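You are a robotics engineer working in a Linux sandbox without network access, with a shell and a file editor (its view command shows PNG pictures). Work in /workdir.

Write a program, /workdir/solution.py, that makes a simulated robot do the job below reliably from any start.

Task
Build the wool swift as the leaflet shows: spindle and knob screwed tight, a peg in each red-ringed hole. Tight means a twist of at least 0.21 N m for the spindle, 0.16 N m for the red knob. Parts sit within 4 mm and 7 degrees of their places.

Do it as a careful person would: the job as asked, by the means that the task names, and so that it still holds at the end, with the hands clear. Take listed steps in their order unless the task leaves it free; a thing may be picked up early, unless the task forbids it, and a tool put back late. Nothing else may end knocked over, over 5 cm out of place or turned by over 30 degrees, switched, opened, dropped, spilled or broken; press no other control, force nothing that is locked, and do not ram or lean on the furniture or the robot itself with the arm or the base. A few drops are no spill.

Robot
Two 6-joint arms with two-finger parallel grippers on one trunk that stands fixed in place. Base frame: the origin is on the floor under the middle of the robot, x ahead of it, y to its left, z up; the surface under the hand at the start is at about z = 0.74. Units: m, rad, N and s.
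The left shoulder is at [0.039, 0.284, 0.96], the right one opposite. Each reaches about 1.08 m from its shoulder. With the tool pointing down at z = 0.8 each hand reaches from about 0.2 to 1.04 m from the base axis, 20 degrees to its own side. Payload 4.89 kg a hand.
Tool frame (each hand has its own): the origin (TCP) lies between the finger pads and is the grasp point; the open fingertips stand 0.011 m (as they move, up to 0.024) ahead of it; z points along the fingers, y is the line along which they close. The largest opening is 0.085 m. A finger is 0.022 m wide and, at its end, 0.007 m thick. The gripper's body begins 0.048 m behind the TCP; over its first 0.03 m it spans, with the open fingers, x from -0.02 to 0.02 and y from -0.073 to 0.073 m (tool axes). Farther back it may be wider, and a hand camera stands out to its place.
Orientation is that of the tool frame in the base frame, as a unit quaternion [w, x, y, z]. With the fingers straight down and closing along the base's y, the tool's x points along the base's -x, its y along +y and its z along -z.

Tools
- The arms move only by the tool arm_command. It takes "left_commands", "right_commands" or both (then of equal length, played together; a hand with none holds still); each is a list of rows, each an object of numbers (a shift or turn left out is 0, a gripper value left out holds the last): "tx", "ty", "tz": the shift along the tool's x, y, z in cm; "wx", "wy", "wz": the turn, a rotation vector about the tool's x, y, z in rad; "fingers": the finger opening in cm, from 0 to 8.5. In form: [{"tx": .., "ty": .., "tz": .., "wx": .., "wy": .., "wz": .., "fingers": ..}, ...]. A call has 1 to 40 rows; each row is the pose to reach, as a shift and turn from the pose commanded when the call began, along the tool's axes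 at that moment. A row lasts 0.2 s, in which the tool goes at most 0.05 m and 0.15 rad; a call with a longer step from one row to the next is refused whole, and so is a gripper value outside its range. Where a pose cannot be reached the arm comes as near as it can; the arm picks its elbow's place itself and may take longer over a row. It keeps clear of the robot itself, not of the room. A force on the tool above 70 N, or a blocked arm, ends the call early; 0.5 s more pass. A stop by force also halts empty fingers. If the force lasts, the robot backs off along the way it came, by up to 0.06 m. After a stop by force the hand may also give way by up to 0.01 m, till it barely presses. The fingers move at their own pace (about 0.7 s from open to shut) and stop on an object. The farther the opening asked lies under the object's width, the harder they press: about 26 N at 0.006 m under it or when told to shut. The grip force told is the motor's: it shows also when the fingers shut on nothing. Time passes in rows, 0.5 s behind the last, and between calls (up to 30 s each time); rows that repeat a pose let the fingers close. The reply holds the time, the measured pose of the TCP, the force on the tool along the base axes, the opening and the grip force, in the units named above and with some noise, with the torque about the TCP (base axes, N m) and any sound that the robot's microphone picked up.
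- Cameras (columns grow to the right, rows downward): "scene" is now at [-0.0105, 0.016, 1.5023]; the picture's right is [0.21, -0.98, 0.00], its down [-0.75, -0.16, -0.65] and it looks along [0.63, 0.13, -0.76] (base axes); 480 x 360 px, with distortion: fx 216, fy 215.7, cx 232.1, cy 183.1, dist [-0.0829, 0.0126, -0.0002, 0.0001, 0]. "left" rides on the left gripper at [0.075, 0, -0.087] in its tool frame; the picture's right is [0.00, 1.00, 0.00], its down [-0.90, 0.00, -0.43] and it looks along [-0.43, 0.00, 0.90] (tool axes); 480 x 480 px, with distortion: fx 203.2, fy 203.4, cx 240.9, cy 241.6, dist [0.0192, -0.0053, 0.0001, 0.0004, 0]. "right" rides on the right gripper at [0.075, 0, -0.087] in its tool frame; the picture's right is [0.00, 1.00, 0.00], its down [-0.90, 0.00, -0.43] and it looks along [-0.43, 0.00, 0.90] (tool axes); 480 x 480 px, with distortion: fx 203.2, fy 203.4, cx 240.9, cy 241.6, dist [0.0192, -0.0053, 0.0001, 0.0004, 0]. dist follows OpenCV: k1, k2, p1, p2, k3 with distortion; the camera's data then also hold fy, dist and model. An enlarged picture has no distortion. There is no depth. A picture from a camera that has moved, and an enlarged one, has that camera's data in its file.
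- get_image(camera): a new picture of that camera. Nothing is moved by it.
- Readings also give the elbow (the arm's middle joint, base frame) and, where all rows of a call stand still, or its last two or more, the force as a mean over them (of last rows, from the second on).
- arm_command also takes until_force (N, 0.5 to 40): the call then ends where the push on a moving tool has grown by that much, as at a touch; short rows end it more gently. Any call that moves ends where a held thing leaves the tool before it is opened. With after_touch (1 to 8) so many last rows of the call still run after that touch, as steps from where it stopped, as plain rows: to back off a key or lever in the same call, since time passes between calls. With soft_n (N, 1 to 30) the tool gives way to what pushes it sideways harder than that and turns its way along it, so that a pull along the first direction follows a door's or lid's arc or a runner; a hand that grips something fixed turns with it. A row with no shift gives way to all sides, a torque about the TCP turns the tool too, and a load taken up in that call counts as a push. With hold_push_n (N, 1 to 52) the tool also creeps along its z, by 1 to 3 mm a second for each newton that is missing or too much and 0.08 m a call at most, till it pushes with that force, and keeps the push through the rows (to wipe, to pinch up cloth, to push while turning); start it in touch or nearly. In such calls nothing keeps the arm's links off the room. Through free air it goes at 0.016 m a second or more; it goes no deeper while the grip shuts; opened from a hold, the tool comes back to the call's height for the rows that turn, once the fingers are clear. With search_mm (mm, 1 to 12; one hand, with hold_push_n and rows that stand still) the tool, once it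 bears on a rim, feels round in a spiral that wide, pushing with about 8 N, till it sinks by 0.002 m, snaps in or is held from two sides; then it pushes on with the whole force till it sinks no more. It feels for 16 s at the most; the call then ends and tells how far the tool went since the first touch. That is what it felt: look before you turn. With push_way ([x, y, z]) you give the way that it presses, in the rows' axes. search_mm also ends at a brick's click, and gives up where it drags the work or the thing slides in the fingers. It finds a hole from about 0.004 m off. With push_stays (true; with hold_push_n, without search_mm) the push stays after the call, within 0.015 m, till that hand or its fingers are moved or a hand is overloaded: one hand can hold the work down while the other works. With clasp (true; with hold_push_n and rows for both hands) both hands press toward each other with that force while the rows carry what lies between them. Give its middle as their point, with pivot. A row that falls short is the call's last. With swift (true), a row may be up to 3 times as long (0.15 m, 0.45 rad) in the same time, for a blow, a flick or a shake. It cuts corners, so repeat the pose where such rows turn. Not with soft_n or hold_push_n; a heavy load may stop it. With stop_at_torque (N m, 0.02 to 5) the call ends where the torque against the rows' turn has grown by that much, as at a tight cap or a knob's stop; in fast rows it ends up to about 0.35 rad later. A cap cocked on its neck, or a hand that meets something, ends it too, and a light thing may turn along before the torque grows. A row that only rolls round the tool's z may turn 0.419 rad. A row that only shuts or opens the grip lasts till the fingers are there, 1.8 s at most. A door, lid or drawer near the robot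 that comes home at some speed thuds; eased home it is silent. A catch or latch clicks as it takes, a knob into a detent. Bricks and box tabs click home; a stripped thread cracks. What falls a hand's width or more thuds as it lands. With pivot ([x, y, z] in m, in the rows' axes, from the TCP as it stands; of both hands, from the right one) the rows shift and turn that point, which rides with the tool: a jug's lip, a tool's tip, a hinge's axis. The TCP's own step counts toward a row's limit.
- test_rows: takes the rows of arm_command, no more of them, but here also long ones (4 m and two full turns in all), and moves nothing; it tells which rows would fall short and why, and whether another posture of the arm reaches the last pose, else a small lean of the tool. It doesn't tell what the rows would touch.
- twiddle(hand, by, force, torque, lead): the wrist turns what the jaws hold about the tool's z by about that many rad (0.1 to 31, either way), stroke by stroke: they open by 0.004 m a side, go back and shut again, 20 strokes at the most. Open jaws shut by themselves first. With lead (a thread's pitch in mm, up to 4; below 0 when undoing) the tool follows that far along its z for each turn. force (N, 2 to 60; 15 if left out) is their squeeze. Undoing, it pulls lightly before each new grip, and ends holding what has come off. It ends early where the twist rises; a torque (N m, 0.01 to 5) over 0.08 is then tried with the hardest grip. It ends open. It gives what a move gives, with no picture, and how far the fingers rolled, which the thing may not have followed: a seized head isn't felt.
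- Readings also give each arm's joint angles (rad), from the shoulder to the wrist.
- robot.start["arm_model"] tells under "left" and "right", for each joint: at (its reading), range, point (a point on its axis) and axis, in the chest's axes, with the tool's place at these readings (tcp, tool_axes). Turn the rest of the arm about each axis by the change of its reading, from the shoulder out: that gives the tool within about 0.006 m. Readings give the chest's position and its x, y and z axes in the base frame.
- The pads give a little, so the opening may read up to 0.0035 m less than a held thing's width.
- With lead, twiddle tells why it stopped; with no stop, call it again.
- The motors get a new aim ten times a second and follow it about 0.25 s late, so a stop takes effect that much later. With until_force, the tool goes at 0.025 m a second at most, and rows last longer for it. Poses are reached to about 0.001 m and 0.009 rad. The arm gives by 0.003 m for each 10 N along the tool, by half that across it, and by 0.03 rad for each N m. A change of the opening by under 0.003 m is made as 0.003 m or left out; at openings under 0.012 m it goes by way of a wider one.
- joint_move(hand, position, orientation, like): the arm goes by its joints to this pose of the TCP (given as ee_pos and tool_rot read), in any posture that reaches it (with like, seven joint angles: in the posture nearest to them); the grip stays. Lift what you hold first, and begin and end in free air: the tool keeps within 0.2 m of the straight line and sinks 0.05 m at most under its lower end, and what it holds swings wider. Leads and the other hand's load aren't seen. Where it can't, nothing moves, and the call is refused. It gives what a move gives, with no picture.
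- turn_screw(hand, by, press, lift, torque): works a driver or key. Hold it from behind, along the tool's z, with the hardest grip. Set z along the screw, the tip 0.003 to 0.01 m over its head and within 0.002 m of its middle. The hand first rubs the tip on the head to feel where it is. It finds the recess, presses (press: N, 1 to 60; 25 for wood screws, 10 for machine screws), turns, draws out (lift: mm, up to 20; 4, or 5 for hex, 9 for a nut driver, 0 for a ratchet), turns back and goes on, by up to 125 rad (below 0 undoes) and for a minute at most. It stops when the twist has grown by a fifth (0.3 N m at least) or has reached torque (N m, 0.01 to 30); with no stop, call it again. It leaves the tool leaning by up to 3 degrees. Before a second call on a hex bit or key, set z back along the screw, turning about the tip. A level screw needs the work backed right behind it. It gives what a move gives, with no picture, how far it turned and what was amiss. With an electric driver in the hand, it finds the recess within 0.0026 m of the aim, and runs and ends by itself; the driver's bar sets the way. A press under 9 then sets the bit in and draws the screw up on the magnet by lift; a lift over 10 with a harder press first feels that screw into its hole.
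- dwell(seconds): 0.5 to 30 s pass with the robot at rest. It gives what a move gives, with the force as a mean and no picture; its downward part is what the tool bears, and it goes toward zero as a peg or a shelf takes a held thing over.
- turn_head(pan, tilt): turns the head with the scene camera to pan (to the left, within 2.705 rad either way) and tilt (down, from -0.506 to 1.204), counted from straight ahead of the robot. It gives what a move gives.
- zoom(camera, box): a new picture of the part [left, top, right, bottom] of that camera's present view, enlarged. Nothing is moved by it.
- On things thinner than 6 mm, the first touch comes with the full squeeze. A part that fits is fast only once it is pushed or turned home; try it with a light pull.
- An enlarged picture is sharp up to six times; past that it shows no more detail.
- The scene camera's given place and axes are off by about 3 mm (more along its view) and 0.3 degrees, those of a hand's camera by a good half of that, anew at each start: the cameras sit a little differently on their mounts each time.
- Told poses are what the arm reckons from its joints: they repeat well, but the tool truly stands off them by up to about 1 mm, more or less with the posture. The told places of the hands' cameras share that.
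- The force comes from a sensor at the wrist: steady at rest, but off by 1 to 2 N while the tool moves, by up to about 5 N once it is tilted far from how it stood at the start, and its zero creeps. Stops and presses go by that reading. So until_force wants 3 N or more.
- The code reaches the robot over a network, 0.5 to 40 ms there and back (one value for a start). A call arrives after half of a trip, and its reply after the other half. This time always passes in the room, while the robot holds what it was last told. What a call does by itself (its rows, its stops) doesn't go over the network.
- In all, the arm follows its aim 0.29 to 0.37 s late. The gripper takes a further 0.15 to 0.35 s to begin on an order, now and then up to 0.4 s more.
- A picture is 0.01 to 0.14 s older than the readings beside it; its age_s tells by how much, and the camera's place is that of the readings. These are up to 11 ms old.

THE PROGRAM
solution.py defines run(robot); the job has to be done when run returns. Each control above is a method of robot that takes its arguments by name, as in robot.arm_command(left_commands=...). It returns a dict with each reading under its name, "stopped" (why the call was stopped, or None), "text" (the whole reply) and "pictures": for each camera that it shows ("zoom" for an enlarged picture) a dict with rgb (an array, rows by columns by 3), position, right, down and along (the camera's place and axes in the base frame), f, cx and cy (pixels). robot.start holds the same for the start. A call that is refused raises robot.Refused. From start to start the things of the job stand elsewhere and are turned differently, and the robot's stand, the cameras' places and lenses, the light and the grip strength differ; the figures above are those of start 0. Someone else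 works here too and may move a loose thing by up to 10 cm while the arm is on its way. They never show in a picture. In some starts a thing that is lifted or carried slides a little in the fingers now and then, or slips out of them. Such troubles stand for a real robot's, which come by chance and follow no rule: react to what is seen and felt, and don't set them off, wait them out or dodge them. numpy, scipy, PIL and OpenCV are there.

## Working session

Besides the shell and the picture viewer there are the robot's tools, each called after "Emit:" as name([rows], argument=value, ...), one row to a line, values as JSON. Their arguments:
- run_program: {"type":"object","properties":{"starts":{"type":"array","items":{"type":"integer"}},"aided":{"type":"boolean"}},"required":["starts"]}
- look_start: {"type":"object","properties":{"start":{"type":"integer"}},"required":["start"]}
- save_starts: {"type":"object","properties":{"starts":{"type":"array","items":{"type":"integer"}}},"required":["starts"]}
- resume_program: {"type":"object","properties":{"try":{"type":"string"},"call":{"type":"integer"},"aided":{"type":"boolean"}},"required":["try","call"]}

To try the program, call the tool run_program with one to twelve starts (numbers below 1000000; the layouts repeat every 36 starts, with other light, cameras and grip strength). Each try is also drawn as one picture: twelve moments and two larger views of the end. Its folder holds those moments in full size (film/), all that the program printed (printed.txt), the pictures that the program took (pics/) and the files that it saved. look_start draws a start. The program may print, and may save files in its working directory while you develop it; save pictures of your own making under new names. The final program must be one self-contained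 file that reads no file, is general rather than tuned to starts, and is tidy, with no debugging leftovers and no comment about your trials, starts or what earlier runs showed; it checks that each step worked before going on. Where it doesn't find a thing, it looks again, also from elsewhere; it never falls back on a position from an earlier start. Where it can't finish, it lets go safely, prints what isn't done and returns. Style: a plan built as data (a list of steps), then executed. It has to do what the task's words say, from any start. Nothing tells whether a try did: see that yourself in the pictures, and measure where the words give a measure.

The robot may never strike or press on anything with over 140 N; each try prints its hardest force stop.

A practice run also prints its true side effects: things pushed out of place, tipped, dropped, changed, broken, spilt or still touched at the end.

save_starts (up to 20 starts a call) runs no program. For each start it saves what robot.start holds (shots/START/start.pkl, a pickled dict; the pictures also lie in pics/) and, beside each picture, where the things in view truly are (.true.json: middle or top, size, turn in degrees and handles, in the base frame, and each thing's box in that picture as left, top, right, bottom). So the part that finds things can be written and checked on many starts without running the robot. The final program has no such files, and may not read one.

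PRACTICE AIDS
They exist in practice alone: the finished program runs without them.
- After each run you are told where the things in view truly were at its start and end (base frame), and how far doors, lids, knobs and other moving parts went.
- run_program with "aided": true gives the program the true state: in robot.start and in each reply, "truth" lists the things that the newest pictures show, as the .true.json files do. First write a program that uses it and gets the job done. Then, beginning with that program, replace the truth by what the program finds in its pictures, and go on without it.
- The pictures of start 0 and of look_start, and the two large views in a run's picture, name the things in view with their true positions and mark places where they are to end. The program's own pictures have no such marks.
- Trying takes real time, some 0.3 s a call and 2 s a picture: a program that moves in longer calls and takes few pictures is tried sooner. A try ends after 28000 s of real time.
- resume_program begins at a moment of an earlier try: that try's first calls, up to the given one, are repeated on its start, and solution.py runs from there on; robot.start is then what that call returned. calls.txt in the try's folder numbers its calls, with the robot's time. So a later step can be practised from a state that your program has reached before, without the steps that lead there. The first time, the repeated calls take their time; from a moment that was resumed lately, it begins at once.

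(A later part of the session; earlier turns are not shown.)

```bash
cd /workdir && cat src/h_*.py src/j_*.py
```

```text
# ---------------------------------------------------------------- moving about and looking

# Rounds of views over the table: hand, x, y, yaw and outward lean in degrees.
SURVEYS = ((("left", 0.5, 0.5, 0, 0), ("left", 0.8, 0.5, 0, 10),
            ("right", 0.5, -0.15, 0, 0), ("right", 0.8, -0.15, 0, 10)),
           (("right", 0.62, -0.3, 90, 0), ("right", 0.8, -0.05, 0, 20), ("right", 0.5, 0.1, 0, 0),
            ("left", 0.75, 0.2, 0, 10), ("left", 0.62, 0.65, -90, 0)))
HIGH = 1.06
# How far above the table a lost part is looked for: it may lie on the board, on a bar or against the swift.
LIFTS = np.array([0, 22, 45, 68, 89]) * MM


class Mover:
    """Takes the hands over the table without touching anything, and keeps track of the things on it."""

    def __init__(self, robot):
        self.link = Link(robot)
        self.left, self.right = self.arms = [Arm(self.link, side) for side in ("left", "right")]
        self.bench = Bench()
        self.holder = None

    def obstacles(self, arm, *but):
        other = self.right if arm is self.left else self.left
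        return self.bench.solids(arm.held, *but) + other.solids() + [CAMERA_BODY.moved(other.pose)]

    def travel(self, arm, goal, fingers=None):
        """Rises, crosses and comes down to the goal, on the lowest way that is clear. Fingers narrow beforehand."""
        for other in self.arms:
            if other not in (arm, self.holder):
                self.park(other)
        if fingers is not None and fingers < arm.opening - 15 * MM:
            arm.play([arm.aim], fingers)
        self.cross(arm, goal, fingers)

    def park(self, arm):
        goal = pointing((0.4, 0.65 * arm.outward, HIGH))
        if gap(arm.pose, goal) > 0.02:
            self.cross(arm, goal)

    @staticmethod
    def ways(arm, start, goal):
        """(cost, waypoints) pairs, the lower the cheaper. A load may stay low for a share of the way."""
        for rise in (0, 0.025, 0.05, 0.08, 0.12, 0.17, 0.24):
            height = max(start[2, 3], goal[2, 3]) + rise
            first, last = (arm.within_reach(raised(pose, height - pose[2, 3])) for pose in (start, goal))
            middle = arm.between(first, last, [0.5])[0]
            central = pointing((np.clip(middle[0, 3], 0.5, 0.6), *middle[1:3, 3]), bearing(-middle[:3, 0]))
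            yield rise / 0.1, [first, last]
            yield rise / 0.1 + 1, [first, central, last]
            for share, lift in itertools.product((0.7, 0.5, 0.3), (0, 0.025)):
                knee, under = arm.between(first, last, [share])[0], height - start[2, 3] - lift
                if arm.held and under > 0.02 and gap(first, last) > 0.1:
                    yield (rise - share * under) / 0.1, [raised(first, -under), raised(knee, -under), knee, last]

    def cross(self, arm, goal, fingers=None):
        start, solids = arm.pose, self.obstacles(arm)
        opening = max(arm.opening, fingers or 0)

        def room(pose):
            least = self.bench.room(arm, pose, opening, solids)
            if arm.held:
                load = carry(pose @ arm.grasp, arm.held.kind.shape.skin[::2])
                least = min(least, clearance(load, solids + [TABLE_TOP]))
            return least

        def judge(way):
            cost = 0.0
            for first, second in itertools.pairwise(way):
                for pose in arm.leg(first, second, 0.02):
                    cost = max(cost, 3 * crowding(room(pose), 4 * MM, 25 * MM))
                    if np.isinf(cost):
                        return cost, None
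            ends = arm.leg(start, way[0], 0.02)[1:] + arm.leg(goal, way[-1], 0.02)[1:]
            return cost if all(room(pose) > 0 for pose in ends) else np.inf, way

        way = cheapest(self.ways(arm, start, goal), judge)[1]
        if way is None:
            raise Trouble(f"no clear way for the {arm.side} arm")
        arm.move(*way, goal, fingers=fingers)

    def overview(self, views):
        """Wide pictures from high above the table."""
        pictures = []
        for side, x, y, yaw, lean in views:
            arm = getattr(self, side)
            self.travel(arm, arm.within_reach(pointing((x, y, HIGH), yaw * DEG, -Y * lean * DEG)), fingers=85 * MM)
            pictures += [arm.zoom(box) for box in ((0, 25, 245, 270), (235, 25, 480, 270))]
        return pictures

    def searches(self, pose):
        """Sets of wide pictures: first from above a place, then of the whole table."""
        x, y = np.clip(pose[:2, 3], (0.45, -0.4), (0.82, 0.8))
        side = "left" if y > 0.1 else "right"
        return map(self.overview, (((side, x, y, 0, 5), (side, x - 0.05, y, 90 * np.sign(0.1 - y), 0)), *SURVEYS))

    def whereabouts(self, part):
        """Sets a part's pose to one guess after another: where it was, then what the searches show."""
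        if part.pose is not None:
            yield
        print(f"Looking for the {part.name}.")
        board = self.bench["parts board"]
        known, on_board, tried = part.pose, part in self.bench.riding_on(board), []
        last = part.lost_at if known is None else known
        for pictures in self.searches(last):
            board_was, part.pose = board.pose, known
            self.bench.review(pictures, part)
            if on_board and gap(board.pose, board_was) > 0:
                known = last = part.pose
                yield
            part.lose(last)
            fresh = (pose for pose in self.bench.spot(pictures, part, LIFTS, last)
                     if all(gap(pose, old) > 6 * MM or pose[:3, 2] @ old[:3, 2] < 0.9 for old in tried))
            for part.pose in itertools.islice(fresh, 4):
                tried.append(part.pose)
                yield
        part.lose(last)

    def hover(self, pose):
        """Takes the nearer of the hands that reach it over a place, to look at it. Tells which."""
        place = np.r_[pose[:2, 3], self.bench.top_near(pose) + 0.06]
        able = [arm for arm in self.arms if np.isfinite(arm.strain(pointing(place, bearing(place - arm.base))))]
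        arm = min(able or self.arms, key=lambda each: gap(each.pose, pose))
        self.travel(arm, arm.overhead(place), fingers=85 * MM)
        return arm

    def find_swift(self):
        """Makes sure of where the feet stand."""
        feet = [self.bench[name] for name in ("lower foot", "upper foot") if self.bench[name].built]
        for pictures in self.searches(feet[0].pose):
            self.bench.review(pictures, None)
            arm, centre = self.hover(feet[0].pose), feet[0].pose[:3, 3]
            if self.track(self.close_up(arm, centre, 0.13), feet, centre):
                return
        raise Trouble("the feet were not found")

    def close_up(self, arm, focus, radius):
        """A picture of the surroundings of a point and of the near parts of what the hand holds."""
        points = focus + radius * level_directions(45)
        if arm.held:
            load = carry(arm.load, arm.held.kind.shape.skin)
            points = np.vstack([points, load[np.linalg.norm((load - focus)[:, :2], axis=-1) < radius] + Z * 8 * MM])
        return arm.picture_of(points)

    def track(self, picture, parts, centre, spans=((8,),), cover=(), enough=MATCHED):
        """Fits resting parts that move as one to a picture, within one span of mm and degrees after another.
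        Tells whether they were there."""
        first = parts[0]
        bodies, others = [(part.kind.shape, part.pose) for part in parts], [*self.bench.solids(*parts), *cover]
        searches = (np.vstack([flat_twists(first.kind, first.pose, *span), picture.doubt]) for span in spans)
        found = best_of(match([picture], bodies, others, centre, twists, HEIGHT_PLAY) for twists in searches)
        moved = raised(found.motion, centre[2] - carry(found.motion, centre)[2])
        is_there = found.support > enough and (first.built or looks_right(picture, first, found, others))
        if is_there:
            self.bench.shift(first, moved)
        return is_there

    def sees(self, arm, part, reach=8):
        """Looks at a resting part, and notes exactly where it is if it is there. One that was lost may lie askew."""
        kind, middle = part.kind, carry(part.pose, part.kind.spots).mean(0)
        picture = self.close_up(arm, middle, min(kind.radius, 0.09) + 2 * reach * MM)
        enough = 0.7 if kind.is_round and not kind.has_tip else MATCHED
        follow = functools.partial(self.track, picture, [part], part.pose[:3, 3], ((reach,), (2 * reach,)))
        if part.lost_at is None or arm.correction is None:
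            return follow(enough=enough)
        if follow(enough=WELL_MATCHED):
            return True
        others, twists = self.bench.solids(part), loose_twists(kind, part.pose, 10)
        found = match([picture], [(kind.shape, part.pose)], others, middle, twists, HEIGHT_PLAY)
        is_there = found.support > enough and looks_right(picture, part, found, others)
        if is_there:
            part.pose = self.bench.grounded(part, found.motion @ part.pose, picture.eye)
        return is_there

    def check_grasp(self, arm, picture):
        """Notes how the held part sits in the fingers, as it may have slid. A peg may also hang askew by its head."""
        arm.check_load()
        part, tool = arm.held, arm.pose
        searches = [twists_of(tool, (2, 2, 0), (0, 1.5, 0)), twists_of(tool, (8, 3, 8), (0, 12, 0))]
        if part.kind is PEG:
            searches.insert(1, np.vstack([twists_of(np.eye(4), (0, 0, 16)), twists_of(tool, (3, 1, 0), (6, 12, 0))]))
        pads, play = carry(tool, Z * 15 * MM), twists_of(tool, (0, 0, 0.3), (0.3, 0, 0.3))
        found = best_of(match([picture], [(part.kind.shape, arm.load)], self.bench.solids(part), pads, twists, play)
                        for twists in searches)
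        if found.support < 0.45:
            raise Trouble(f"the {part.name} is not seen in the fingers")
        arm.grasp = inverse(tool) @ found.motion @ arm.load
        part.pose = arm.load


# ---------------------------------------------------------------- the plan

@dataclass(eq=False)
class Step:
    """What is to be done, by which skill, and whether it may change places with the like steps after it."""
    words: str
    skill: object
    arguments: tuple = ()
    in_any_order: bool = False


def fitting(words, name, seat, in_any_order=False):
    return Step(words, Builder.fit, (name, seat), in_any_order)


BASE = ("upper foot", "spindle")
CROSS = ("dark arm", "spindle")
SPINDLE_SEAT = Seat("upper foot", (0, 0, 20), 0, 13.5, 7.5, ("lower foot",))
ARM_SEAT = Seat("lower foot", (0, 0, 67), 45, 40, 0, BASE)
KNOB_SEAT = Seat("pale arm", (0, 0, 32), 0, 3.7, 7.7, CROSS)
SPINDLE_SCREWING = Screwing(Hold(30, 8, 12), Hold(1.5, 32, 12), -6, 0.21)
KNOB_SCREWING = Screwing(KNOB.holds[0], KNOB.holds[0], -12.5, 0.16)
PLAN = [
    Step("find the parts", Builder.survey),
    Step("lay the lower foot, notch up", Builder.found, ("lower foot",)),
    Step("check the cameras", Builder.calibrate, ("lower foot",)),
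    fitting("lay the upper foot across it", "upper foot", Seat("lower foot", (0, 0, 0), 90, 13)),
    fitting("stand the spindle in the feet", "spindle", SPINDLE_SEAT),
    Step("screw the spindle tight", Builder.screw, ("spindle", SPINDLE_SEAT, SPINDLE_SCREWING)),
    fitting("slide on the wooden spacer", "spacer", Seat("lower foot", (0, 0, 38), 0, 71, 0, BASE)),
    fitting("slide on the bearing ring", "bearing ring", Seat("lower foot", (0, 0, 53.5), 0, 49, 0, BASE)),
    fitting("slide on the dark arm, notch up", "dark arm", ARM_SEAT),
    fitting("lay the pale arm across it", "pale arm", Seat("dark arm", (0, 0, 0), 90, 31, 0, ("spindle",))),
    fitting("slide on the brass collar", "collar", Seat("pale arm", (0, 0, 13.5), 0, 22, 0, CROSS)),
    fitting("set the red knob on the spindle", "knob", KNOB_SEAT),
    Step("keep the arms off the feet's ends", Builder.align, (ARM_SEAT,)),
    Step("screw the knob tight", Builder.screw, ("knob", KNOB_SEAT, KNOB_SCREWING)),
    Step("set the arms between the feet", Builder.align, (ARM_SEAT,)),
    fitting("put in peg 1", "peg 1", Seat("dark arm", (RED_RING, 0, 9), 0, 15), in_any_order=True),
    fitting("put in peg 2", "peg 2", Seat("dark arm", (-RED_RING, 0, 9), 0, 15), in_any_order=True),
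    fitting("put in peg 3", "peg 3", Seat("pale arm", (RED_RING, 0, 9), 0, 15), in_any_order=True),
    fitting("put in peg 4", "peg 4", Seat("pale arm", (-RED_RING, 0, 9), 0, 15), in_any_order=True),
    Step("check the arms' angle", Builder.align, (ARM_SEAT,)),
    Step("move the hands clear", Builder.withdraw),
]
TRIES = 7


def run(robot):
    """Carries out the plan. After a trouble the hands are freed and the step is tried again, if need be later."""
    builder, steps, failures = Builder(robot), list(PLAN), dict.fromkeys(PLAN, 0)
    while steps:
        step = steps[0]
        if succeeds(step.skill, builder, *step.arguments):
            print(f"Done: {steps.pop(0).words}.")
            continue
        failures[step] += 1
        if not builder.recover() or failures[step] == TRIES:
            succeeds(builder.withdraw)
            print(f"Not done: {'; '.join(each.words for each in steps)}.")
            return
        if step.in_any_order and failures[step] > 1:
            steps.insert(sum(each.in_any_order for each in steps) - 1, steps.pop(0))
```

```bash
cd /workdir && cat src/i_*.py
```

```text
# ---------------------------------------------------------------- handling the parts

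@dataclass
class Seat:
    """Where a part belongs, in mm and degrees: on which part and where in its frame, how far it sinks
    from the first touch, how far it is then screwed down, and which further parts show the place."""
    on: str
    place: tuple
    yaw: float = 0.0
    depth: float = 0.0
    thread: float = 0.0
    marks: tuple = ()


@dataclass
class Screwing:
    """How a part is screwed down: where it is held to spin it and to tighten it, how high its underside
    is on its axis in mm, and the twist in N m that makes it tight."""
    spin_hold: Hold
    tight_hold: Hold
    underside: float
    twist: float


LEAD = 1.25
TWIST_MARGIN = 0.17
PECKS = MM * np.array([1.2 * toward(angle) for angle in (0, 120, 240, 60, 180, 300)]
                      + [2.2 * toward(angle) for angle in range(30, 1100, 108)])


class Handler(Mover):
    """Picks parts up, puts them in place and turns them."""

    def __init__(self, robot):
        super().__init__(robot)
        self.planner = Planner(self.bench, self.arms)

    def take(self, part, goals):
        """Finds a part and picks it up. Tells the move that the grip was chosen for.
        If it is nowhere to be seen, the swift's arms are turned to show what they hid."""
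        for _ in self.whereabouts(part):
            if succeeds(self.approach, part, goals):
                move = self.planner.plan(part, goals()) or self.dislodge(part, goals)
                if self.grip(part, move):
                    return move
        if self.bench.is_under_arms(np.r_[part.lost_at[:2, 3], TABLE]):
            self.swing(lengthwise(self.bench["dark arm"].pose) + 45 * DEG)
        raise Trouble(f"the {part.name} was not found")

    def approach(self, part, goals, reach=8):
        """Brings a hand over a part, turned to take it if there is a grip, and notes exactly where the part is."""
        move = self.planner.plan(part, goals())
        if move:
            self.travel(move.arm, raised(move.tool, 0.05), move.opening)
        if not self.sees(move.arm if move else self.hover(part.pose), part, reach):
            raise Trouble(f"the {part.name} is not seen where it was expected")

    def dislodge(self, part, goals):
        """Makes room round a part until it can be taken. Tells the move."""
        remedies = [self.uncover, self.drag] if self.bench.is_under_arms(part.pose[:3, 3]) else [self.drag]
        for remedy in remedies * 4:
            remedy(part)
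            self.approach(part, goals, 12)
            move = self.planner.plan(part, goals())
            if move:
                return move
        raise Trouble(f"the {part.name} does not come clear")

    def uncover(self, part):
        """Turns the swift's arms so that a part on the table lies midway between two of them."""
        middle = carry(part.pose, part.kind.spots).mean(0)
        self.swing(bearing(middle - self.bench["spindle"].pose[:3, 3]) + 45 * DEG)

    def drag(self, part):
        """Draws a part a little way toward the open, with the shut fingertips."""
        arm, tool, stroke = self.planner.dragging(part)
        self.travel(arm, raised(tool, 0.02), fingers=0)
        touched = arm.feel(raised(tool, -5 * MM), step=2 * MM)
        pressed = raised(arm.aim, -1.5 * MM * touched)
        arm.play([pressed, *arm.leg(pressed, frame(stroke) @ pressed, 2 * MM)])
        arm.move(raised(arm.aim, 0.02), step=4 * MM)
        part.pose = frame(stroke * 0.7) @ part.pose

    def swing(self, heading, period=90 * DEG, slack=6 * DEG):
        """Turns the swift's arms until the dark one has a bearing, or one that is whole periods from it."""
        bars = [self.bench["dark arm"], self.bench["pale arm"]]
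        for _ in range(4):
            self.find_seat(self.hover(bars[0].pose), Seat("dark arm", (0, 0, 0), marks=("pale arm",)))
            centre, error = bars[0].pose[:3, 3], wrapped(heading - lengthwise(bars[0].pose), period)
            if abs(error) < slack:
                return
            arm, tool, angle = self.planner.swinging(bars, (error, error - np.copysign(period, error)))
            self.travel(arm, raised(tool, 0.035), ARM_SIDE.opening)
            self.clasp(arm, tool, ARM_SIDE, "swift's arm")
            arm.play([turned_about(tool, centre, Z * turn) for turn in spread(0, angle, 1.5 * DEG)])
            self.bench.shift(bars[0], turned_about(np.eye(4), centre, Z * angle))
            self.let_go(arm)
        raise Trouble("the arms do not stay at their angle")

    def grip(self, part, move):
        """Comes down on a part, shuts the fingers and lifts it. Tells whether it was still there."""
        arm, planned = move.arm, inverse(move.tool) @ part.pose
        self.travel(arm, raised(move.tool, 0.03), move.opening)
        blocked = arm.feel(move.tool, step=4 * MM) and gap(arm.pose, move.tool) > 3 * MM
        if blocked or not self.sees(arm, part, 4):
            arm.move(raised(move.tool, 0.05))
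            return False
        arm.shut_on(move.width, part.name)
        offset = (inverse(arm.pose) @ part.pose - planned)[:3, 3]
        arm.held, arm.grasp = part, frame(offset * (1, 0, 1)) @ planned
        arm.move(raised(arm.aim, 0.035), step=0.008)
        arm.check_load()
        return True

    def fetch(self, part, goals):
        """Picks a part up with a grip that suits its goal, setting it down and taking it anew if need be."""
        for _ in range(4):
            move = self.take(part, goals)
            if move.is_last:
                return move
            self.lay(move.arm, move.goal)
        raise Trouble(f"no good grip on the {part.name} was found")

    def lay(self, arm, goal):
        """Sets the held part down on the table."""
        self.travel(arm, raised(goal, 0.03) @ inverse(arm.grasp))
        self.check_grasp(arm, self.close_up(arm, goal[:3, 3], 0.07))
        arm.feel(raised(goal, 0.012) @ inverse(arm.grasp), raised(goal, -0.012) @ inverse(arm.grasp))
        arm.check_load()
        if arm.load[2, 3] - goal[2, 3] > LEAD_OF_TIPS + 2 * MM:
            raise Trouble(f"something is in the way of the {arm.held.name}")
        arm.held.pose = raised(arm.load, goal[2, 3] - arm.load[2, 3])
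        self.let_go(arm)

    def let_go(self, arm):
        """Opens the fingers and rises until they are clear of the part and of the spindle."""
        arm.release()
        if arm is self.holder:
            self.holder = None
        arm.move(arm.within_reach(raised(arm.aim, max(self.bench.top_near(arm.pose) + 0.05 - arm.pose[2, 3], 0.03))),
                 step=0.015)

    def seat_pose(self, seat, height=0.0):
        """The pose of a part in its seat, or so many mm above it."""
        return self.bench[seat.on].pose @ frame(np.array(seat.place) * MM + Z * height * MM, Z * seat.yaw * DEG)

    def find_seat(self, arm, seat, cover=()):
        """Looks at a seat that some solids may cover, and notes exactly where it is. Tells the picture."""
        marks = [self.bench[name] for name in (seat.on, *seat.marks)]
        centre = marks[0].pose[:3, 3]
        picture = self.close_up(arm, np.r_[self.seat_pose(seat)[:2, 3], centre[2]], 0.065)
        if arm.held:
            self.check_grasp(arm, picture)
        if not self.track(picture, marks, centre, ((4, 2), (4, 20), (12, 12)), cover):
            raise Trouble(f"the {seat.on} is not where it was")
        return picture

    def insert(self, arm, seat, goal):
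        """Lowers the held part into its seat, turned as the goal is, and looks again if it does not go in."""
        def tool(height):
            return self.seat_pose(seat, seat.thread + height) @ turn @ inverse(arm.grasp)

        turn = inverse(self.seat_pose(seat, seat.thread)) @ goal
        self.travel(arm, tool(seat.depth + 14))
        for _ in range(3):
            self.find_seat(arm, seat)
            if gap(arm.pose, tool(seat.depth + 14)) > 6 * MM:
                self.travel(arm, tool(seat.depth + 14))
                self.find_seat(arm, seat)
            arm.settle(tool(seat.depth + 5))
            if self.lower(arm, tool(0), min(2.5, seat.depth / 2) * MM):
                return
            arm.move(tool(seat.depth + 14), step=0.005)
        raise Trouble(f"the {arm.held.name} does not go in")

    def lower(self, arm, goal, slack):
        """Lowers the hand to a goal, coaxing its part on wherever it catches. Tells whether it got down."""
        beside, caught_at, tries = np.zeros(3), np.inf, None
        while beside is not None:
            arm.feel(frame(beside - Z * 3 * MM) @ goal, step=2 * MM)
            arm.check_load()
            height = arm.pose[2, 3] - goal[2, 3]
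            if height < slack:
                return True
            if height < caught_at - 1.5 * MM:
                caught_at, tries = height, self.coax(arm, raised(goal, height), beside)
            beside = next(tries, None)
        return False

    @staticmethod
    def coax(arm, caught, beside):
        """Tries to free a part from a rim, and yields where to press next. A tip is lifted and set down close by.
        A bore is rubbed along a star with a light push, so that it passes over the middle of its shaft."""
        if arm.held.kind.has_tip:
            for peck in beside + PECKS:
                arm.play([frame(peck + Z * 2 * MM) @ caught] * 2)
                yield peck
            return
        for radius, first in ((1.2, 0), (2.2, 0), (1.6, 22)):
            star = [toward(first + 135 * tip) * radius * MM for tip in range(9)] + [beside]
            arm.play([frame(point - Z * 1.2 * MM) @ caught for point in star for _ in range(2)])
            yield beside

    def confirm(self, arm, part, seat):
        """Looks whether a part is in its seat, and counts it as built if so."""
        seated = Part(part.name, part.kind, self.seat_pose(seat, seat.thread))
        picture = self.find_seat(arm, seat, seated.solids())
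        goal = seated.pose = self.seat_pose(seat, seat.thread)
        if not self.track(picture, [seated], goal[:3, 3], ((4,),)) or gap(seated.pose, goal) > 2.5 * MM:
            raise Trouble(f"the {part.name} does not sit in its place")
        part.pose, part.built = goal, True

    def clasp(self, arm, tool, hold, name):
        """Comes down on a part that stays where it is, and shuts the fingers."""
        arm.settle(raised(tool, 0.03))
        if arm.feel(tool, step=3 * MM) and gap(arm.pose, tool) > 3 * MM:
            raise Trouble(f"the {arm.side} hand met something on its way to the {name}")
        arm.rest_moment = arm.moment(self.bench["lower foot"].pose[:3, 3])
        arm.shut_on(hold.width * MM, name)

    def steady(self):
        """The left hand takes the end of a foot, so that the swift cannot turn along."""
        arm, feet = self.left, [self.bench["lower foot"], self.bench["upper foot"]]
        self.travel(arm, raised(self.planner.steadying(arm, feet), 0.05), FOOT_END.opening)
        if not self.track(self.close_up(arm, feet[0].pose[:3, 3], 0.11), feet, feet[0].pose[:3, 3], enough=0.4):
            raise Trouble("the feet are not where they were")
        tool = self.planner.steadying(arm, feet)
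        self.travel(arm, raised(tool, 0.035))
        self.holder = arm
        self.clasp(arm, tool, FOOT_END, "foot")

    def clasp_to_turn(self, part, seat, hold, underside, tilts):
        """The right hand takes a screwed part."""
        arm, planned_at = self.right, part.pose[:3, 3]
        tool = self.planner.turning(arm, part, hold, underside, tilts, self.obstacles(arm, part))
        self.travel(arm, raised(tool, self.bench.top_near(part.pose) + 0.04 - tool[2, 3]), hold.opening)
        self.find_seat(arm, seat)
        self.clasp(arm, frame(part.pose[:3, 3] - planned_at) @ tool, hold, part.name)

    def spin_down(self, part, seat):
        """Spins a part in the right hand's fingers with a light grip, until the twist rises or it should be down.
        Tells whether it is about down."""
        seated = self.seat_pose(seat)[2, 3]
        turns = max((part.pose[2, 3] - seated) / (LEAD * MM) + 0.5, 1.5)
        while turns > 0.05:
            reply = self.link.call("twiddle", hand="right", by=min(turns * 2 * np.pi, 30.0), force=15, lead=LEAD)
            self.right.lose_aim()
            rolled = reply.get("fingers rolled", 0.0) / (2 * np.pi)
            turns -= rolled
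            part.pose = raised(part.pose, -min(rolled * LEAD * MM, part.pose[2, 3] - seated))
            if reply["stopped"] or rolled < 0.02:
                break
        return part.pose[2, 3] - seated < 1.5 * MM

    def tighten(self, part, twist):
        """Turns the gripped part in small steps until it resists with well over the twist, or the stroke ends.
        Tells whether it took the twist."""
        arm, centre = self.right, part.pose[:3, 3]
        start, felt, taken = arm.aim, 0.0, 0.0
        for angle in spread(0, STROKE, 3 * DEG)[1:]:
            arm.play([turned_about(start, centre, -Z * angle)])
            before, felt = felt, arm.moment(centre) - arm.rest_moment
            taken = max(taken, min(before, felt))
            if taken > twist + TWIST_MARGIN:
                break
        return taken > twist + TWIST_MARGIN / 3

    def lay_aside(self, arm):
        """Sets the held part down at a free place; a peg goes back into its hole in the board."""
        part = arm.held
        part.pose = arm.load
        rise = self.bench.top_near(part.pose, part) + 0.015 - part.skin()[:, 2].min()
        arm.move(raised(arm.aim, max(rise, 0.01)), step=0.006)
        if part.kind is not PEG:
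            return self.lay(arm, self.planner.aside(arm))
        seat = Seat("parts board", ON_BOARD[part.name][1], 0, 15)
        goal = self.planner.release_at(arm, self.seat_pose(seat))[1]
        if goal is None:
            raise Trouble(f"there is no room to put the {part.name} back")
        self.insert(arm, seat, goal)
        self.let_go(arm)

    def free(self, arm):
        """Empties a hand. Its part is laid aside or, failing that, lowered gently onto what is under it."""
        part = arm.held
        if part and arm.is_loaded and succeeds(self.lay_aside, arm):
            return
        if arm.held:
            if arm.is_loaded:
                arm.feel(raised(arm.aim, TABLE - 0.01 - carry(arm.load, part.kind.shape.skin)[:, 2].min()))
            part.lose(arm.load)
        self.let_go(arm)

    def recover(self):
        """Frees both hands after a trouble, and looks where the swift now stands. Tells whether they are free."""
        for arm in sorted((self.right, self.left), key=lambda each: each.held is None):
            any(succeeds(self.free, arm) for _ in range(2))
        are_free = not any(arm.open_to for arm in self.arms)
        if are_free and self.bench["lower foot"].built:
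            succeeds(self.find_swift)
        return are_free


class Builder(Handler):
    """The skills that the plan's steps call."""

    def survey(self):
        pictures = []
        for views in SURVEYS:
            pictures += self.overview(views)
            missing = self.bench.read_survey(pictures)
            if not missing:
                return
        raise Trouble(f"not found: {', '.join(missing)}")

    def found(self, name):
        """Lays the first part at a site with room for the whole swift."""
        part = self.bench[name]
        site = self.bench.choose_site(self.left, self.right)
        move = self.fetch(part, lambda: alike(part.kind, site))
        self.lay(move.arm, move.goal)
        if not self.sees(move.arm, part):
            raise Trouble(f"the {name} does not lie where it was put")
        part.built = True

    def calibrate(self, name):
        """Finds how each hand's camera sits, from views of one part with the wrist rolled differently."""
        part = self.bench[name]
        for arm in sorted(self.arms, key=lambda each: gap(each.pose, part.pose)):
            above = arm.overhead(part.pose[:3, 3] + Z * 0.085)
            pictures = []
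            for roll in (-135, -45, 45, 135):
                self.travel(arm, above @ spin(Z * roll * DEG), fingers=85 * MM)
                pictures.append(self.close_up(arm, part.pose[:3, 3], 0.11))
            arm.correction = mount_correction(pictures, part.kind.shape, part.pose, self.bench.solids(part))
        if not self.sees(arm, part):
            raise Trouble(f"the {name} is not where it was")

    def fit(self, name, seat):
        """Puts a part in its seat, and checks that it stays there."""
        part = self.bench[name]
        lost_there = part.pose is None and gap_across(part.lost_at, self.seat_pose(seat)) < 0.04
        if lost_there and succeeds(self.confirm, self.hover(self.seat_pose(seat)), part, seat):
            return
        move = self.fetch(part, lambda: alike(part.kind, self.seat_pose(seat, seat.thread)))
        self.insert(move.arm, seat, move.goal)
        self.let_go(move.arm)
        part.lose(part.pose)
        self.confirm(move.arm, part, seat)

    def screw(self, name, seat, how):
        """Screws a part down and tightens it, while the other hand holds the feet."""
        part, is_tight = self.bench[name], False
        self.steady()
        for _ in range(4):
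            self.clasp_to_turn(part, seat, how.spin_hold, how.underside, TILTS[:1])
            is_down = self.spin_down(part, seat)
            self.let_go(self.right)
            if is_down:
                tilts = TILTS[:1] if how.tight_hold is how.spin_hold else TILTS[:5]
                self.clasp_to_turn(part, seat, how.tight_hold, how.underside, tilts)
                is_tight = self.tighten(part, how.twist)
                self.let_go(self.right)
            if is_tight:
                part.pose = self.seat_pose(seat)
                return self.let_go(self.holder)
        raise Trouble(f"the {name} does not get tight")

    def align(self, seat):
        """Turns the swift's arms back to their angle over the feet, if they have spun."""
        self.swing(lengthwise(self.seat_pose(seat)), np.pi, 3 * DEG)

    def withdraw(self):
        for arm in self.arms:
            self.park(arm)
```

```bash
cd /workdir && cat runs/061_start124/printed.txt; ls runs/061_start124; cat dev/off.py; cat dev/mont.py; cat dev/ends.py; grep -n "" runs/061_start124/calls.txt | sed -n 1,5p | cut -c1-200
```

```text
Done: find the parts.
Done: lay the lower foot, notch up.
Done: check the cameras.
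Done: lay the upper foot across it.
Done: stand the spindle in the feet.
Done: screw the spindle tight.
Done: slide on the wooden spacer.
Done: slide on the bearing ring.
Trouble: the left arm was stopped on its way: stopped in row 7 (left hand): the held thing left the tool; the commanded pose is now the measured one.
Looking for the dark arm.
Trouble: the lower foot is not where it was.
Trouble: the left arm was stopped on its way: stopped in row 12 (left hand): the held thing left the tool; the commanded pose is now the measured one.
Looking for the dark arm.
Trouble: the lower foot is not where it was.
Trouble: the left arm was stopped on its way: stopped in row 7 (left hand): the held thing left the tool; the commanded pose is now the measured one.
Looking for the dark arm.
Trouble: the lower foot is not where it was.
Done: slide on the dark arm, notch up.
Trouble: the left arm was stopped on its way: stopped in row 7 (left hand): the held thing left the tool; the commanded pose is now the measured one.
Looking for the pale arm.
Done: lay the pale arm across it.
Done: slide on the brass collar.
Done: set the red knob on the spindle.
Done: keep the arms off the feet's ends.
Done: screw the knob tight.
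Done: set the arms between the feet.
Done: put in peg 1.
Done: put in peg 2.
Done: put in peg 3.
Done: put in peg 4.
Done: check the arms' angle.
Done: move the hands clear.
calls.txt
film
film.png
pics
printed.txt
solution.py
import glob,pickle,json,sys,time
import numpy as np
np.set_printoptions(precision=4,suppress=True,linewidth=200)
def source():
    return ''.join(open(f).read() for f in sorted(glob.glob('/workdir/src/*.py')))
G={'__name__':'__main__'}
exec(compile(source(),'solution','exec'),G)
globals().update({k:v for k,v in G.items() if not k.startswith('__')})
def truth(s):
    T={}
    for f in glob.glob(f'/workdir/shots/{s}/pics/*.true.json'):
        for t in json.load(open(f))['things']: T[(t['name'],tuple(t['centre']))]=t
    return list(T.values())
def survey(s):
    out=pickle.load(open(f'/workdir/runs/007_start{s}/survey.pkl','rb'))
    return [Picture(d,np.eye(4),[x.moved(p) for x in hand_solids(w)]) for side,d,p,w in out]
STARTS=[1,2,3,4,5,6,8,10,12,14,16,17]
def u8(a): return (np.clip(a,0,1)*255).astype(np.uint8)
def save(p,im): cv2.imwrite(p,np.ascontiguousarray(im[:,:,::-1]))
def vstack(ims):
    w=max(i.shape[1] for i in ims); return np.vstack([np.pad(i,((0,4),(0,w-i.shape[1]),(0,0))) for i in ims])
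def hstack(ims):
    h=max(i.shape[0] for i in ims); return np.hstack([np.pad(i,((0,h-i.shape[0]),(0,4),(0,0))) for i in ims])
def grid(ims,c): return vstack([hstack(ims[i:i+c]) for i in range(0,len(ims),c)])
from PIL import Image
def data_of(run,n):
    f=glob.glob(f'/workdir/runs/{run}*/pics/{n:03d}_zoom.json')[0]
    d=json.load(open(f)); d['rgb']=np.array(Image.open(f[:-5]+'.png').convert('RGB')); return d
def draw(picture,bodies,others=(),k=1.5,base=None):
    im=np.ascontiguousarray(cv2.resize(u8(picture.rgb),None,fx=k,fy=k,interpolation=cv2.INTER_CUBIC)) if base is None else base
    v=EdgeProfiles(picture,bodies,others,MM); off,tr=v.nearest(0.3*MM)
    for px,t in zip(v.pixels,tr): cv2.circle(im,tuple(np.rint(((px+0.5)*k-0.5)*8).astype(int).tolist()),10,(0,255,0) if t>0.25 else (255,0,0),-1,cv2.LINE_AA,3)
    return im
def mm(v): return '('+' '.join(f'{x*1000:.1f}' for x in np.atleast_1d(v))+')'
def dg(v): return '('+' '.join(f'{x/DEG:.2f}' for x in np.atleast_1d(v))+')'
def shot(run,n):
    d=pickle.load(open(glob.glob(f'/workdir/runs/{run}*/p{n:03d}.pkl')[0],'rb')); t=d['told']
    P=Picture(dict(position=t[:3,3],right=t[:3,0],down=t[:3,1],along=t[:3,2],f=d['focal'],cx=d['centre'][0],cy=d['centre'][1],rgb=cv2.imdecode(d['rgb'],1)),inverse(t)@d['pose'],[s.moved(d['tool']) for s in hand_solids(d['opening'])])
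    P.d=d; P.bench=Bench()
    for k,(p,b) in d['parts'].items(): P.bench[k].pose,P.bench[k].built=p,b
    return P
RUNS={int(f.split('start')[1]):f.split('/')[-1] for f in sorted(glob.glob('/workdir/runs/03[0-3]_start*'))}
def shot(run,n):
    d=pickle.load(open((glob.glob(f'/workdir/runs/{run}/p{n:03d}.pkl') or glob.glob(f'/workdir/runs/{run}*/p{n:03d}.pkl'))[0],'rb')); t=d['told']; c=inverse(t)@d['pose']
    P=Picture(dict(position=t[:3,3],right=t[:3,0],down=t[:3,1],along=t[:3,2],f=d['focal'],cx=d['centre'][0],cy=d['centre'][1],rgb=cv2.imdecode(d['rgb'],1)),None if np.allclose(d['pose'],t) else c,[s.moved(d['tool']) for s in hand_solids(d['opening'])])
    P.d=d; P.bench=Bench()
    for k,(p,b) in d['parts'].items(): P.bench[k].pose,P.bench[k].built=p,b
    return P
import sys
from PIL import Image, ImageDraw
def mont(files,out,cols=3,scale=1.0,label=True):
    ims=[Image.open(f).convert('RGB') for f in files]
    w=int(max(i.width for i in ims)*scale);h=int(max(i.height for i in ims)*scale)
    rows=(len(ims)+cols-1)//cols
    M=Image.new('RGB',(w*cols,h*rows))
    for k,(i,f) in enumerate(zip(ims,files)):
        i=i.resize((int(i.width*scale),int(i.height*scale)),Image.LANCZOS)
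        if label:
            d=ImageDraw.Draw(i); t='/'.join(f.split('/')[-3:]); d.rectangle([0,0,6*len(t),11],fill=(0,0,0)); d.text((1,0),t,fill=(255,255,0))
        M.paste(i,((k%cols)*w,(k//cols)*h))
    M.save(out)
if __name__=='__main__':
    mont(sys.argv[4:],sys.argv[1],int(sys.argv[2]),float(sys.argv[3]))
import sys,glob
from PIL import Image,ImageDraw
runs=sys.argv[2:]
ims=[]
for r in runs:
    f=sorted(glob.glob(f'/workdir/runs/{r}/film/*.png'))[-1]; im=Image.open(f).convert('RGB')
    im=im.resize((640,int(640*im.height/im.width)),Image.LANCZOS); ImageDraw.Draw(im).text((4,4),r,fill=(255,0,0)); ims.append(im)
M=Image.new('RGB',(1280,ims[0].height*((len(ims)+1)//2)))
for k,i in enumerate(ims): M.paste(i,((k%2)*640,(k//2)*i.height))
M.save(sys.argv[1])
1:1 3.0 s arm_command
2:2 7.1 s arm_command
3:3 7.1 s zoom
4:4 7.2 s zoom
5:5 10.5 s arm_command
```

```bash
cd /workdir && grep -n "zoom" runs/061_start124/calls.txt | cut -c1-150 | head -120; ls runs/061_start124/pics | wc -l; ls runs/061_start124/pics | grep zoom.png | tr '\n' ' '
```

```text
3:3 7.1 s zoom
4:4 7.2 s zoom
6:6 10.6 s zoom
7:7 10.6 s zoom
10:10 18.9 s zoom
11:11 19.0 s zoom
13:13 22.4 s zoom
14:14 22.4 s zoom
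18:18 55.9 s zoom
21:21 60.9 s zoom
25:25 69.9 s zoom
29:29 77.2 s zoom
31:31 82.6 s zoom
33:33 87.0 s zoom
35:35 91.4 s zoom
37:37 95.8 s zoom
41:41 111.8 s zoom
43:43 116.2 s zoom
45:45 120.6 s zoom
47:47 125.1 s zoom
48:48 125.8 s zoom
52:52 140.7 s zoom
55:55 145.4 s zoom
59:59 154.2 s zoom
68:68 171.1 s zoom
72:72 186.6 s zoom
75:75 191.5 s zoom
80:80 203.7 s zoom
85:85 212.6 s zoom
88:88 225.5 s zoom
97:97 244.7 s zoom
110:110 460.9 s zoom
127:127 494.9 s zoom
130:130 499.9 s zoom
134:134 509.8 s zoom
141:141 530.0 s zoom
143:143 534.9 s zoom
146:146 539.8 s zoom
150:150 549.0 s zoom
159:159 569.5 s zoom
162:162 581.4 s zoom
165:165 585.8 s zoom
173:173 601.1 s zoom
174:174 601.1 s zoom
176:176 605.5 s zoom
177:177 605.6 s zoom
179:179 610.1 s zoom
181:181 613.9 s zoom
182:182 614.0 s zoom
184:184 618.4 s zoom
185:185 618.4 s zoom
188:188 636.3 s zoom
191:191 640.7 s zoom
195:195 649.9 s zoom
203:203 666.5 s zoom
204:204 666.5 s zoom
206:206 670.9 s zoom
207:207 671.0 s zoom
209:209 675.5 s zoom
211:211 679.2 s zoom
212:212 679.2 s zoom
214:214 683.6 s zoom
215:215 683.6 s zoom
218:218 700.9 s zoom
221:221 705.3 s zoom
225:225 713.9 s zoom
228:228 720.2 s zoom
235:235 735.1 s zoom
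236:236 735.1 s zoom
238:238 739.5 s zoom
239:239 739.5 s zoom
241:241 744.3 s zoom
244:244 749.5 s zoom
247:247 754.0 s zoom
255:255 769.5 s zoom
256:256 769.5 s zoom
258:258 773.9 s zoom
259:259 774.0 s zoom
261:261 778.5 s zoom
263:263 782.1 s zoom
264:264 782.2 s zoom
266:266 786.6 s zoom
267:267 786.6 s zoom
270:270 804.4 s zoom
273:273 808.8 s zoom
277:277 817.3 s zoom
280:280 823.3 s zoom
287:287 838.3 s zoom
288:288 838.3 s zoom
290:290 842.7 s zoom
291:291 842.7 s zoom
293:293 847.5 s zoom
296:296 852.5 s zoom
299:299 856.9 s zoom
303:303 865.5 s zoom
314:314 890.7 s zoom
316:316 895.6 s zoom
319:319 900.5 s zoom
328:328 918.6 s zoom
329:329 918.7 s zoom
331:331 923.1 s zoom
332:332 923.1 s zoom
334:334 927.6 s zoom
336:336 931.7 s zoom
337:337 931.7 s zoom
339:339 936.1 s zoom
340:340 936.2 s zoom
343:343 952.8 s zoom
346:346 957.8 s zoom
350:350 966.4 s zoom
359:359 984.8 s zoom
363:363 997.1 s zoom
366:366 1001.9 s zoom
370:370 1010.5 s zoom
377:377 1022.3 s zoom
379:379 1028.6 s zoom
382:382 1033.7 s zoom
386:386 1044.6 s zoom
393:393 1054.2 s zoom
395:395 1056.3 s zoom
290
004_zoom.png 005_zoom.png 007_zoom.png 008_zoom.png 012_zoom.png 013_zoom.png 016_zoom.png 017_zoom.png 023_zoom.png 026_zoom.png 032_zoom.png 037_zoom.png 040_zoom.png 042_zoom.png 045_zoom.png 047_zoom.png 053_zoom.png 056_zoom.png 058_zoom.png 061_zoom.png 062_zoom.png 068_zoom.png 071_zoom.png 076_zoom.png 087_zoom.png 092_zoom.png 096_zoom.png 102_zoom.png 108_zoom.png 112_zoom.png 122_zoom.png 139_zoom.png 157_zoom.png 161_zoom.png 165_zoom.png 173_zoom.png 175_zoom.png 178_zoom.png 182_zoom.png 192_zoom.png 195_zoom.png 199_zoom.png 207_zoom.png 208_zoom.png 210_zoom.png 211_zoom.png 213_zoom.png 215_zoom.png 216_zoom.png 219_zoom.png 220_zoom.png 223_zoom.png 226_zoom.png 230_zoom.png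 239_zoom.png 240_zoom.png 242_zoom.png 243_zoom.png 245_zoom.png 247_zoom.png 248_zoom.png 250_zoom.png 251_zoom.png 255_zoom.png 258_zoom.png 262_zoom.png 265_zoom.png 273_zoom.png 274_zoom.png 276_zoom.png 277_zoom.png 279_zoom.png 282_zoom.png 285_zoom.png 293_zoom.png 294_zoom.png 297_zoom.png 298_zoom.png 300_zoom.png 302_zoom.png 303_zoom.png 305_zoom.png 306_zoom.png 309_zoom.png 312_zoom.png 317_zoom.png 320_zoom.png 327_zoom.png 328_zoom.png 330_zoom.png 331_zoom.png 333_zoom.png 336_zoom.png 339_zoom.png 344_zoom.png 355_zoom.png 357_zoom.png 360_zoom.png 370_zoom.png 371_zoom.png 373_zoom.png 374_zoom.png 376_zoom.png 378_zoom.png 379_zoom.png 381_zoom.png 382_zoom.png 385_zoom.png 389_zoom.png 393_zoom.png 402_zoom.png 406_zoom.png 409_zoom.png 414_zoom.png 421_zoom.png 423_zoom.png 426_zoom.png 430_zoom.png 437_zoom.png 439_zoom.png 443_zoom.png 450_zoom.png 463_zoom.png 478_zoom.png 488_zoom.png 492_zoom.png 495_zoom.png 499_zoom.png 505_zoom.png 507_zoom.png 510_zoom.png 514_zoom.png 520_zoom.png 522_zoom.png 525_zoom.png 529_zoom.png 535_zoom.png 537_zoom.png 541_zoom.png 545_zoom.png 551_zoom.png 553_zoom.png 
```

```bash
cd /workdir && sed -n 160,305p runs/061_start124/calls.txt | tr '\n' ';' | sed 's/ s arm_command/a/g; s/ s zoom/Z/g'; cd runs/061_start124/pics; python3 /workdir/dev/mont.py /tmp/m.png 4 0.75 199_zoom.png 213_zoom.png 226_zoom.png 230_zoom.png 245_zoom.png 262_zoom.png 265_zoom.png 279_zoom.png 285_zoom.png 317_zoom.png 320_zoom.png 344_zoom.png
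```

```text
160 576.4a;161 581.3a;162 581.4Z;163 583.4a;164 585.7a;165 585.8Z;166 588.0a;167 589.7a;168 591.4a;169 593.1a;170 594.8a;171 596.7a;172 601.0a;173 601.1Z;174 601.1Z;175 605.5a;176 605.5Z;177 605.6Z;178 610.0a;179 610.1Z;180 613.9a;181 613.9Z;182 614.0Z;183 618.3a;184 618.4Z;185 618.4Z;186 630.7a;187 636.3a;188 636.3Z;189 638.4a;190 640.6a;191 640.7Z;192 642.9a;193 645.0a;194 649.9a;195 649.9Z;196 651.6a;197 655.3a;198 657.0a;199 658.7a;200 660.4a;201 662.3a;202 666.5a;203 666.5Z;204 666.5Z;205 670.9a;206 670.9Z;207 671.0Z;208 675.5a;209 675.5Z;210 679.1a;211 679.2Z;212 679.2Z;213 683.5a;214 683.6Z;215 683.6Z;216 695.5a;217 700.9a;218 700.9Z;219 703.0a;220 705.3a;221 705.3Z;222 706.9a;223 709.0a;224 713.9a;225 713.9Z;226 715.8a;227 720.2a;228 720.2Z;229 723.9a;230 725.2a;231 727.0a;232 728.8a;233 730.7a;234 735.0a;235 735.1Z;236 735.1Z;237 739.5a;238 739.5Z;239 739.5Z;240 744.2a;241 744.3Z;242 746.0a;243 749.5a;244 749.5Z;245 751.6a;246 753.9a;247 754.0Z;248 756.1a;249 758.5a;250 760.0a;251 761.7a;252 763.4a;253 765.3a;254 769.5a;255 769.5Z;256 769.5Z;257 773.9a;258 773.9Z;259 774.0Z;260 778.5a;261 778.5Z;262 782.1a;263 782.1Z;264 782.2Z;265 786.5a;266 786.6Z;267 786.6Z;268 799.0a;269 804.3a;270 804.4Z;271 806.4a;272 808.7a;273 808.8Z;274 810.3a;275 812.4a;276 817.3a;277 817.3Z;278 819.0a;279 823.3a;280 823.3Z;281 827.1a;282 828.4a;283 830.3a;284 832.0a;285 833.9a;286 838.2a;287 838.3Z;288 838.3Z;289 842.7a;290 842.7Z;291 842.7Z;292 847.4a;293 847.5Z;294 848.9a;295 852.5a;296 852.5Z;297 854.6a;298 856.9a;299 856.9Z;300 858.5a;301 860.6a;302 865.5a;303 865.5Z;304 867.2a;305 868.7a;
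```

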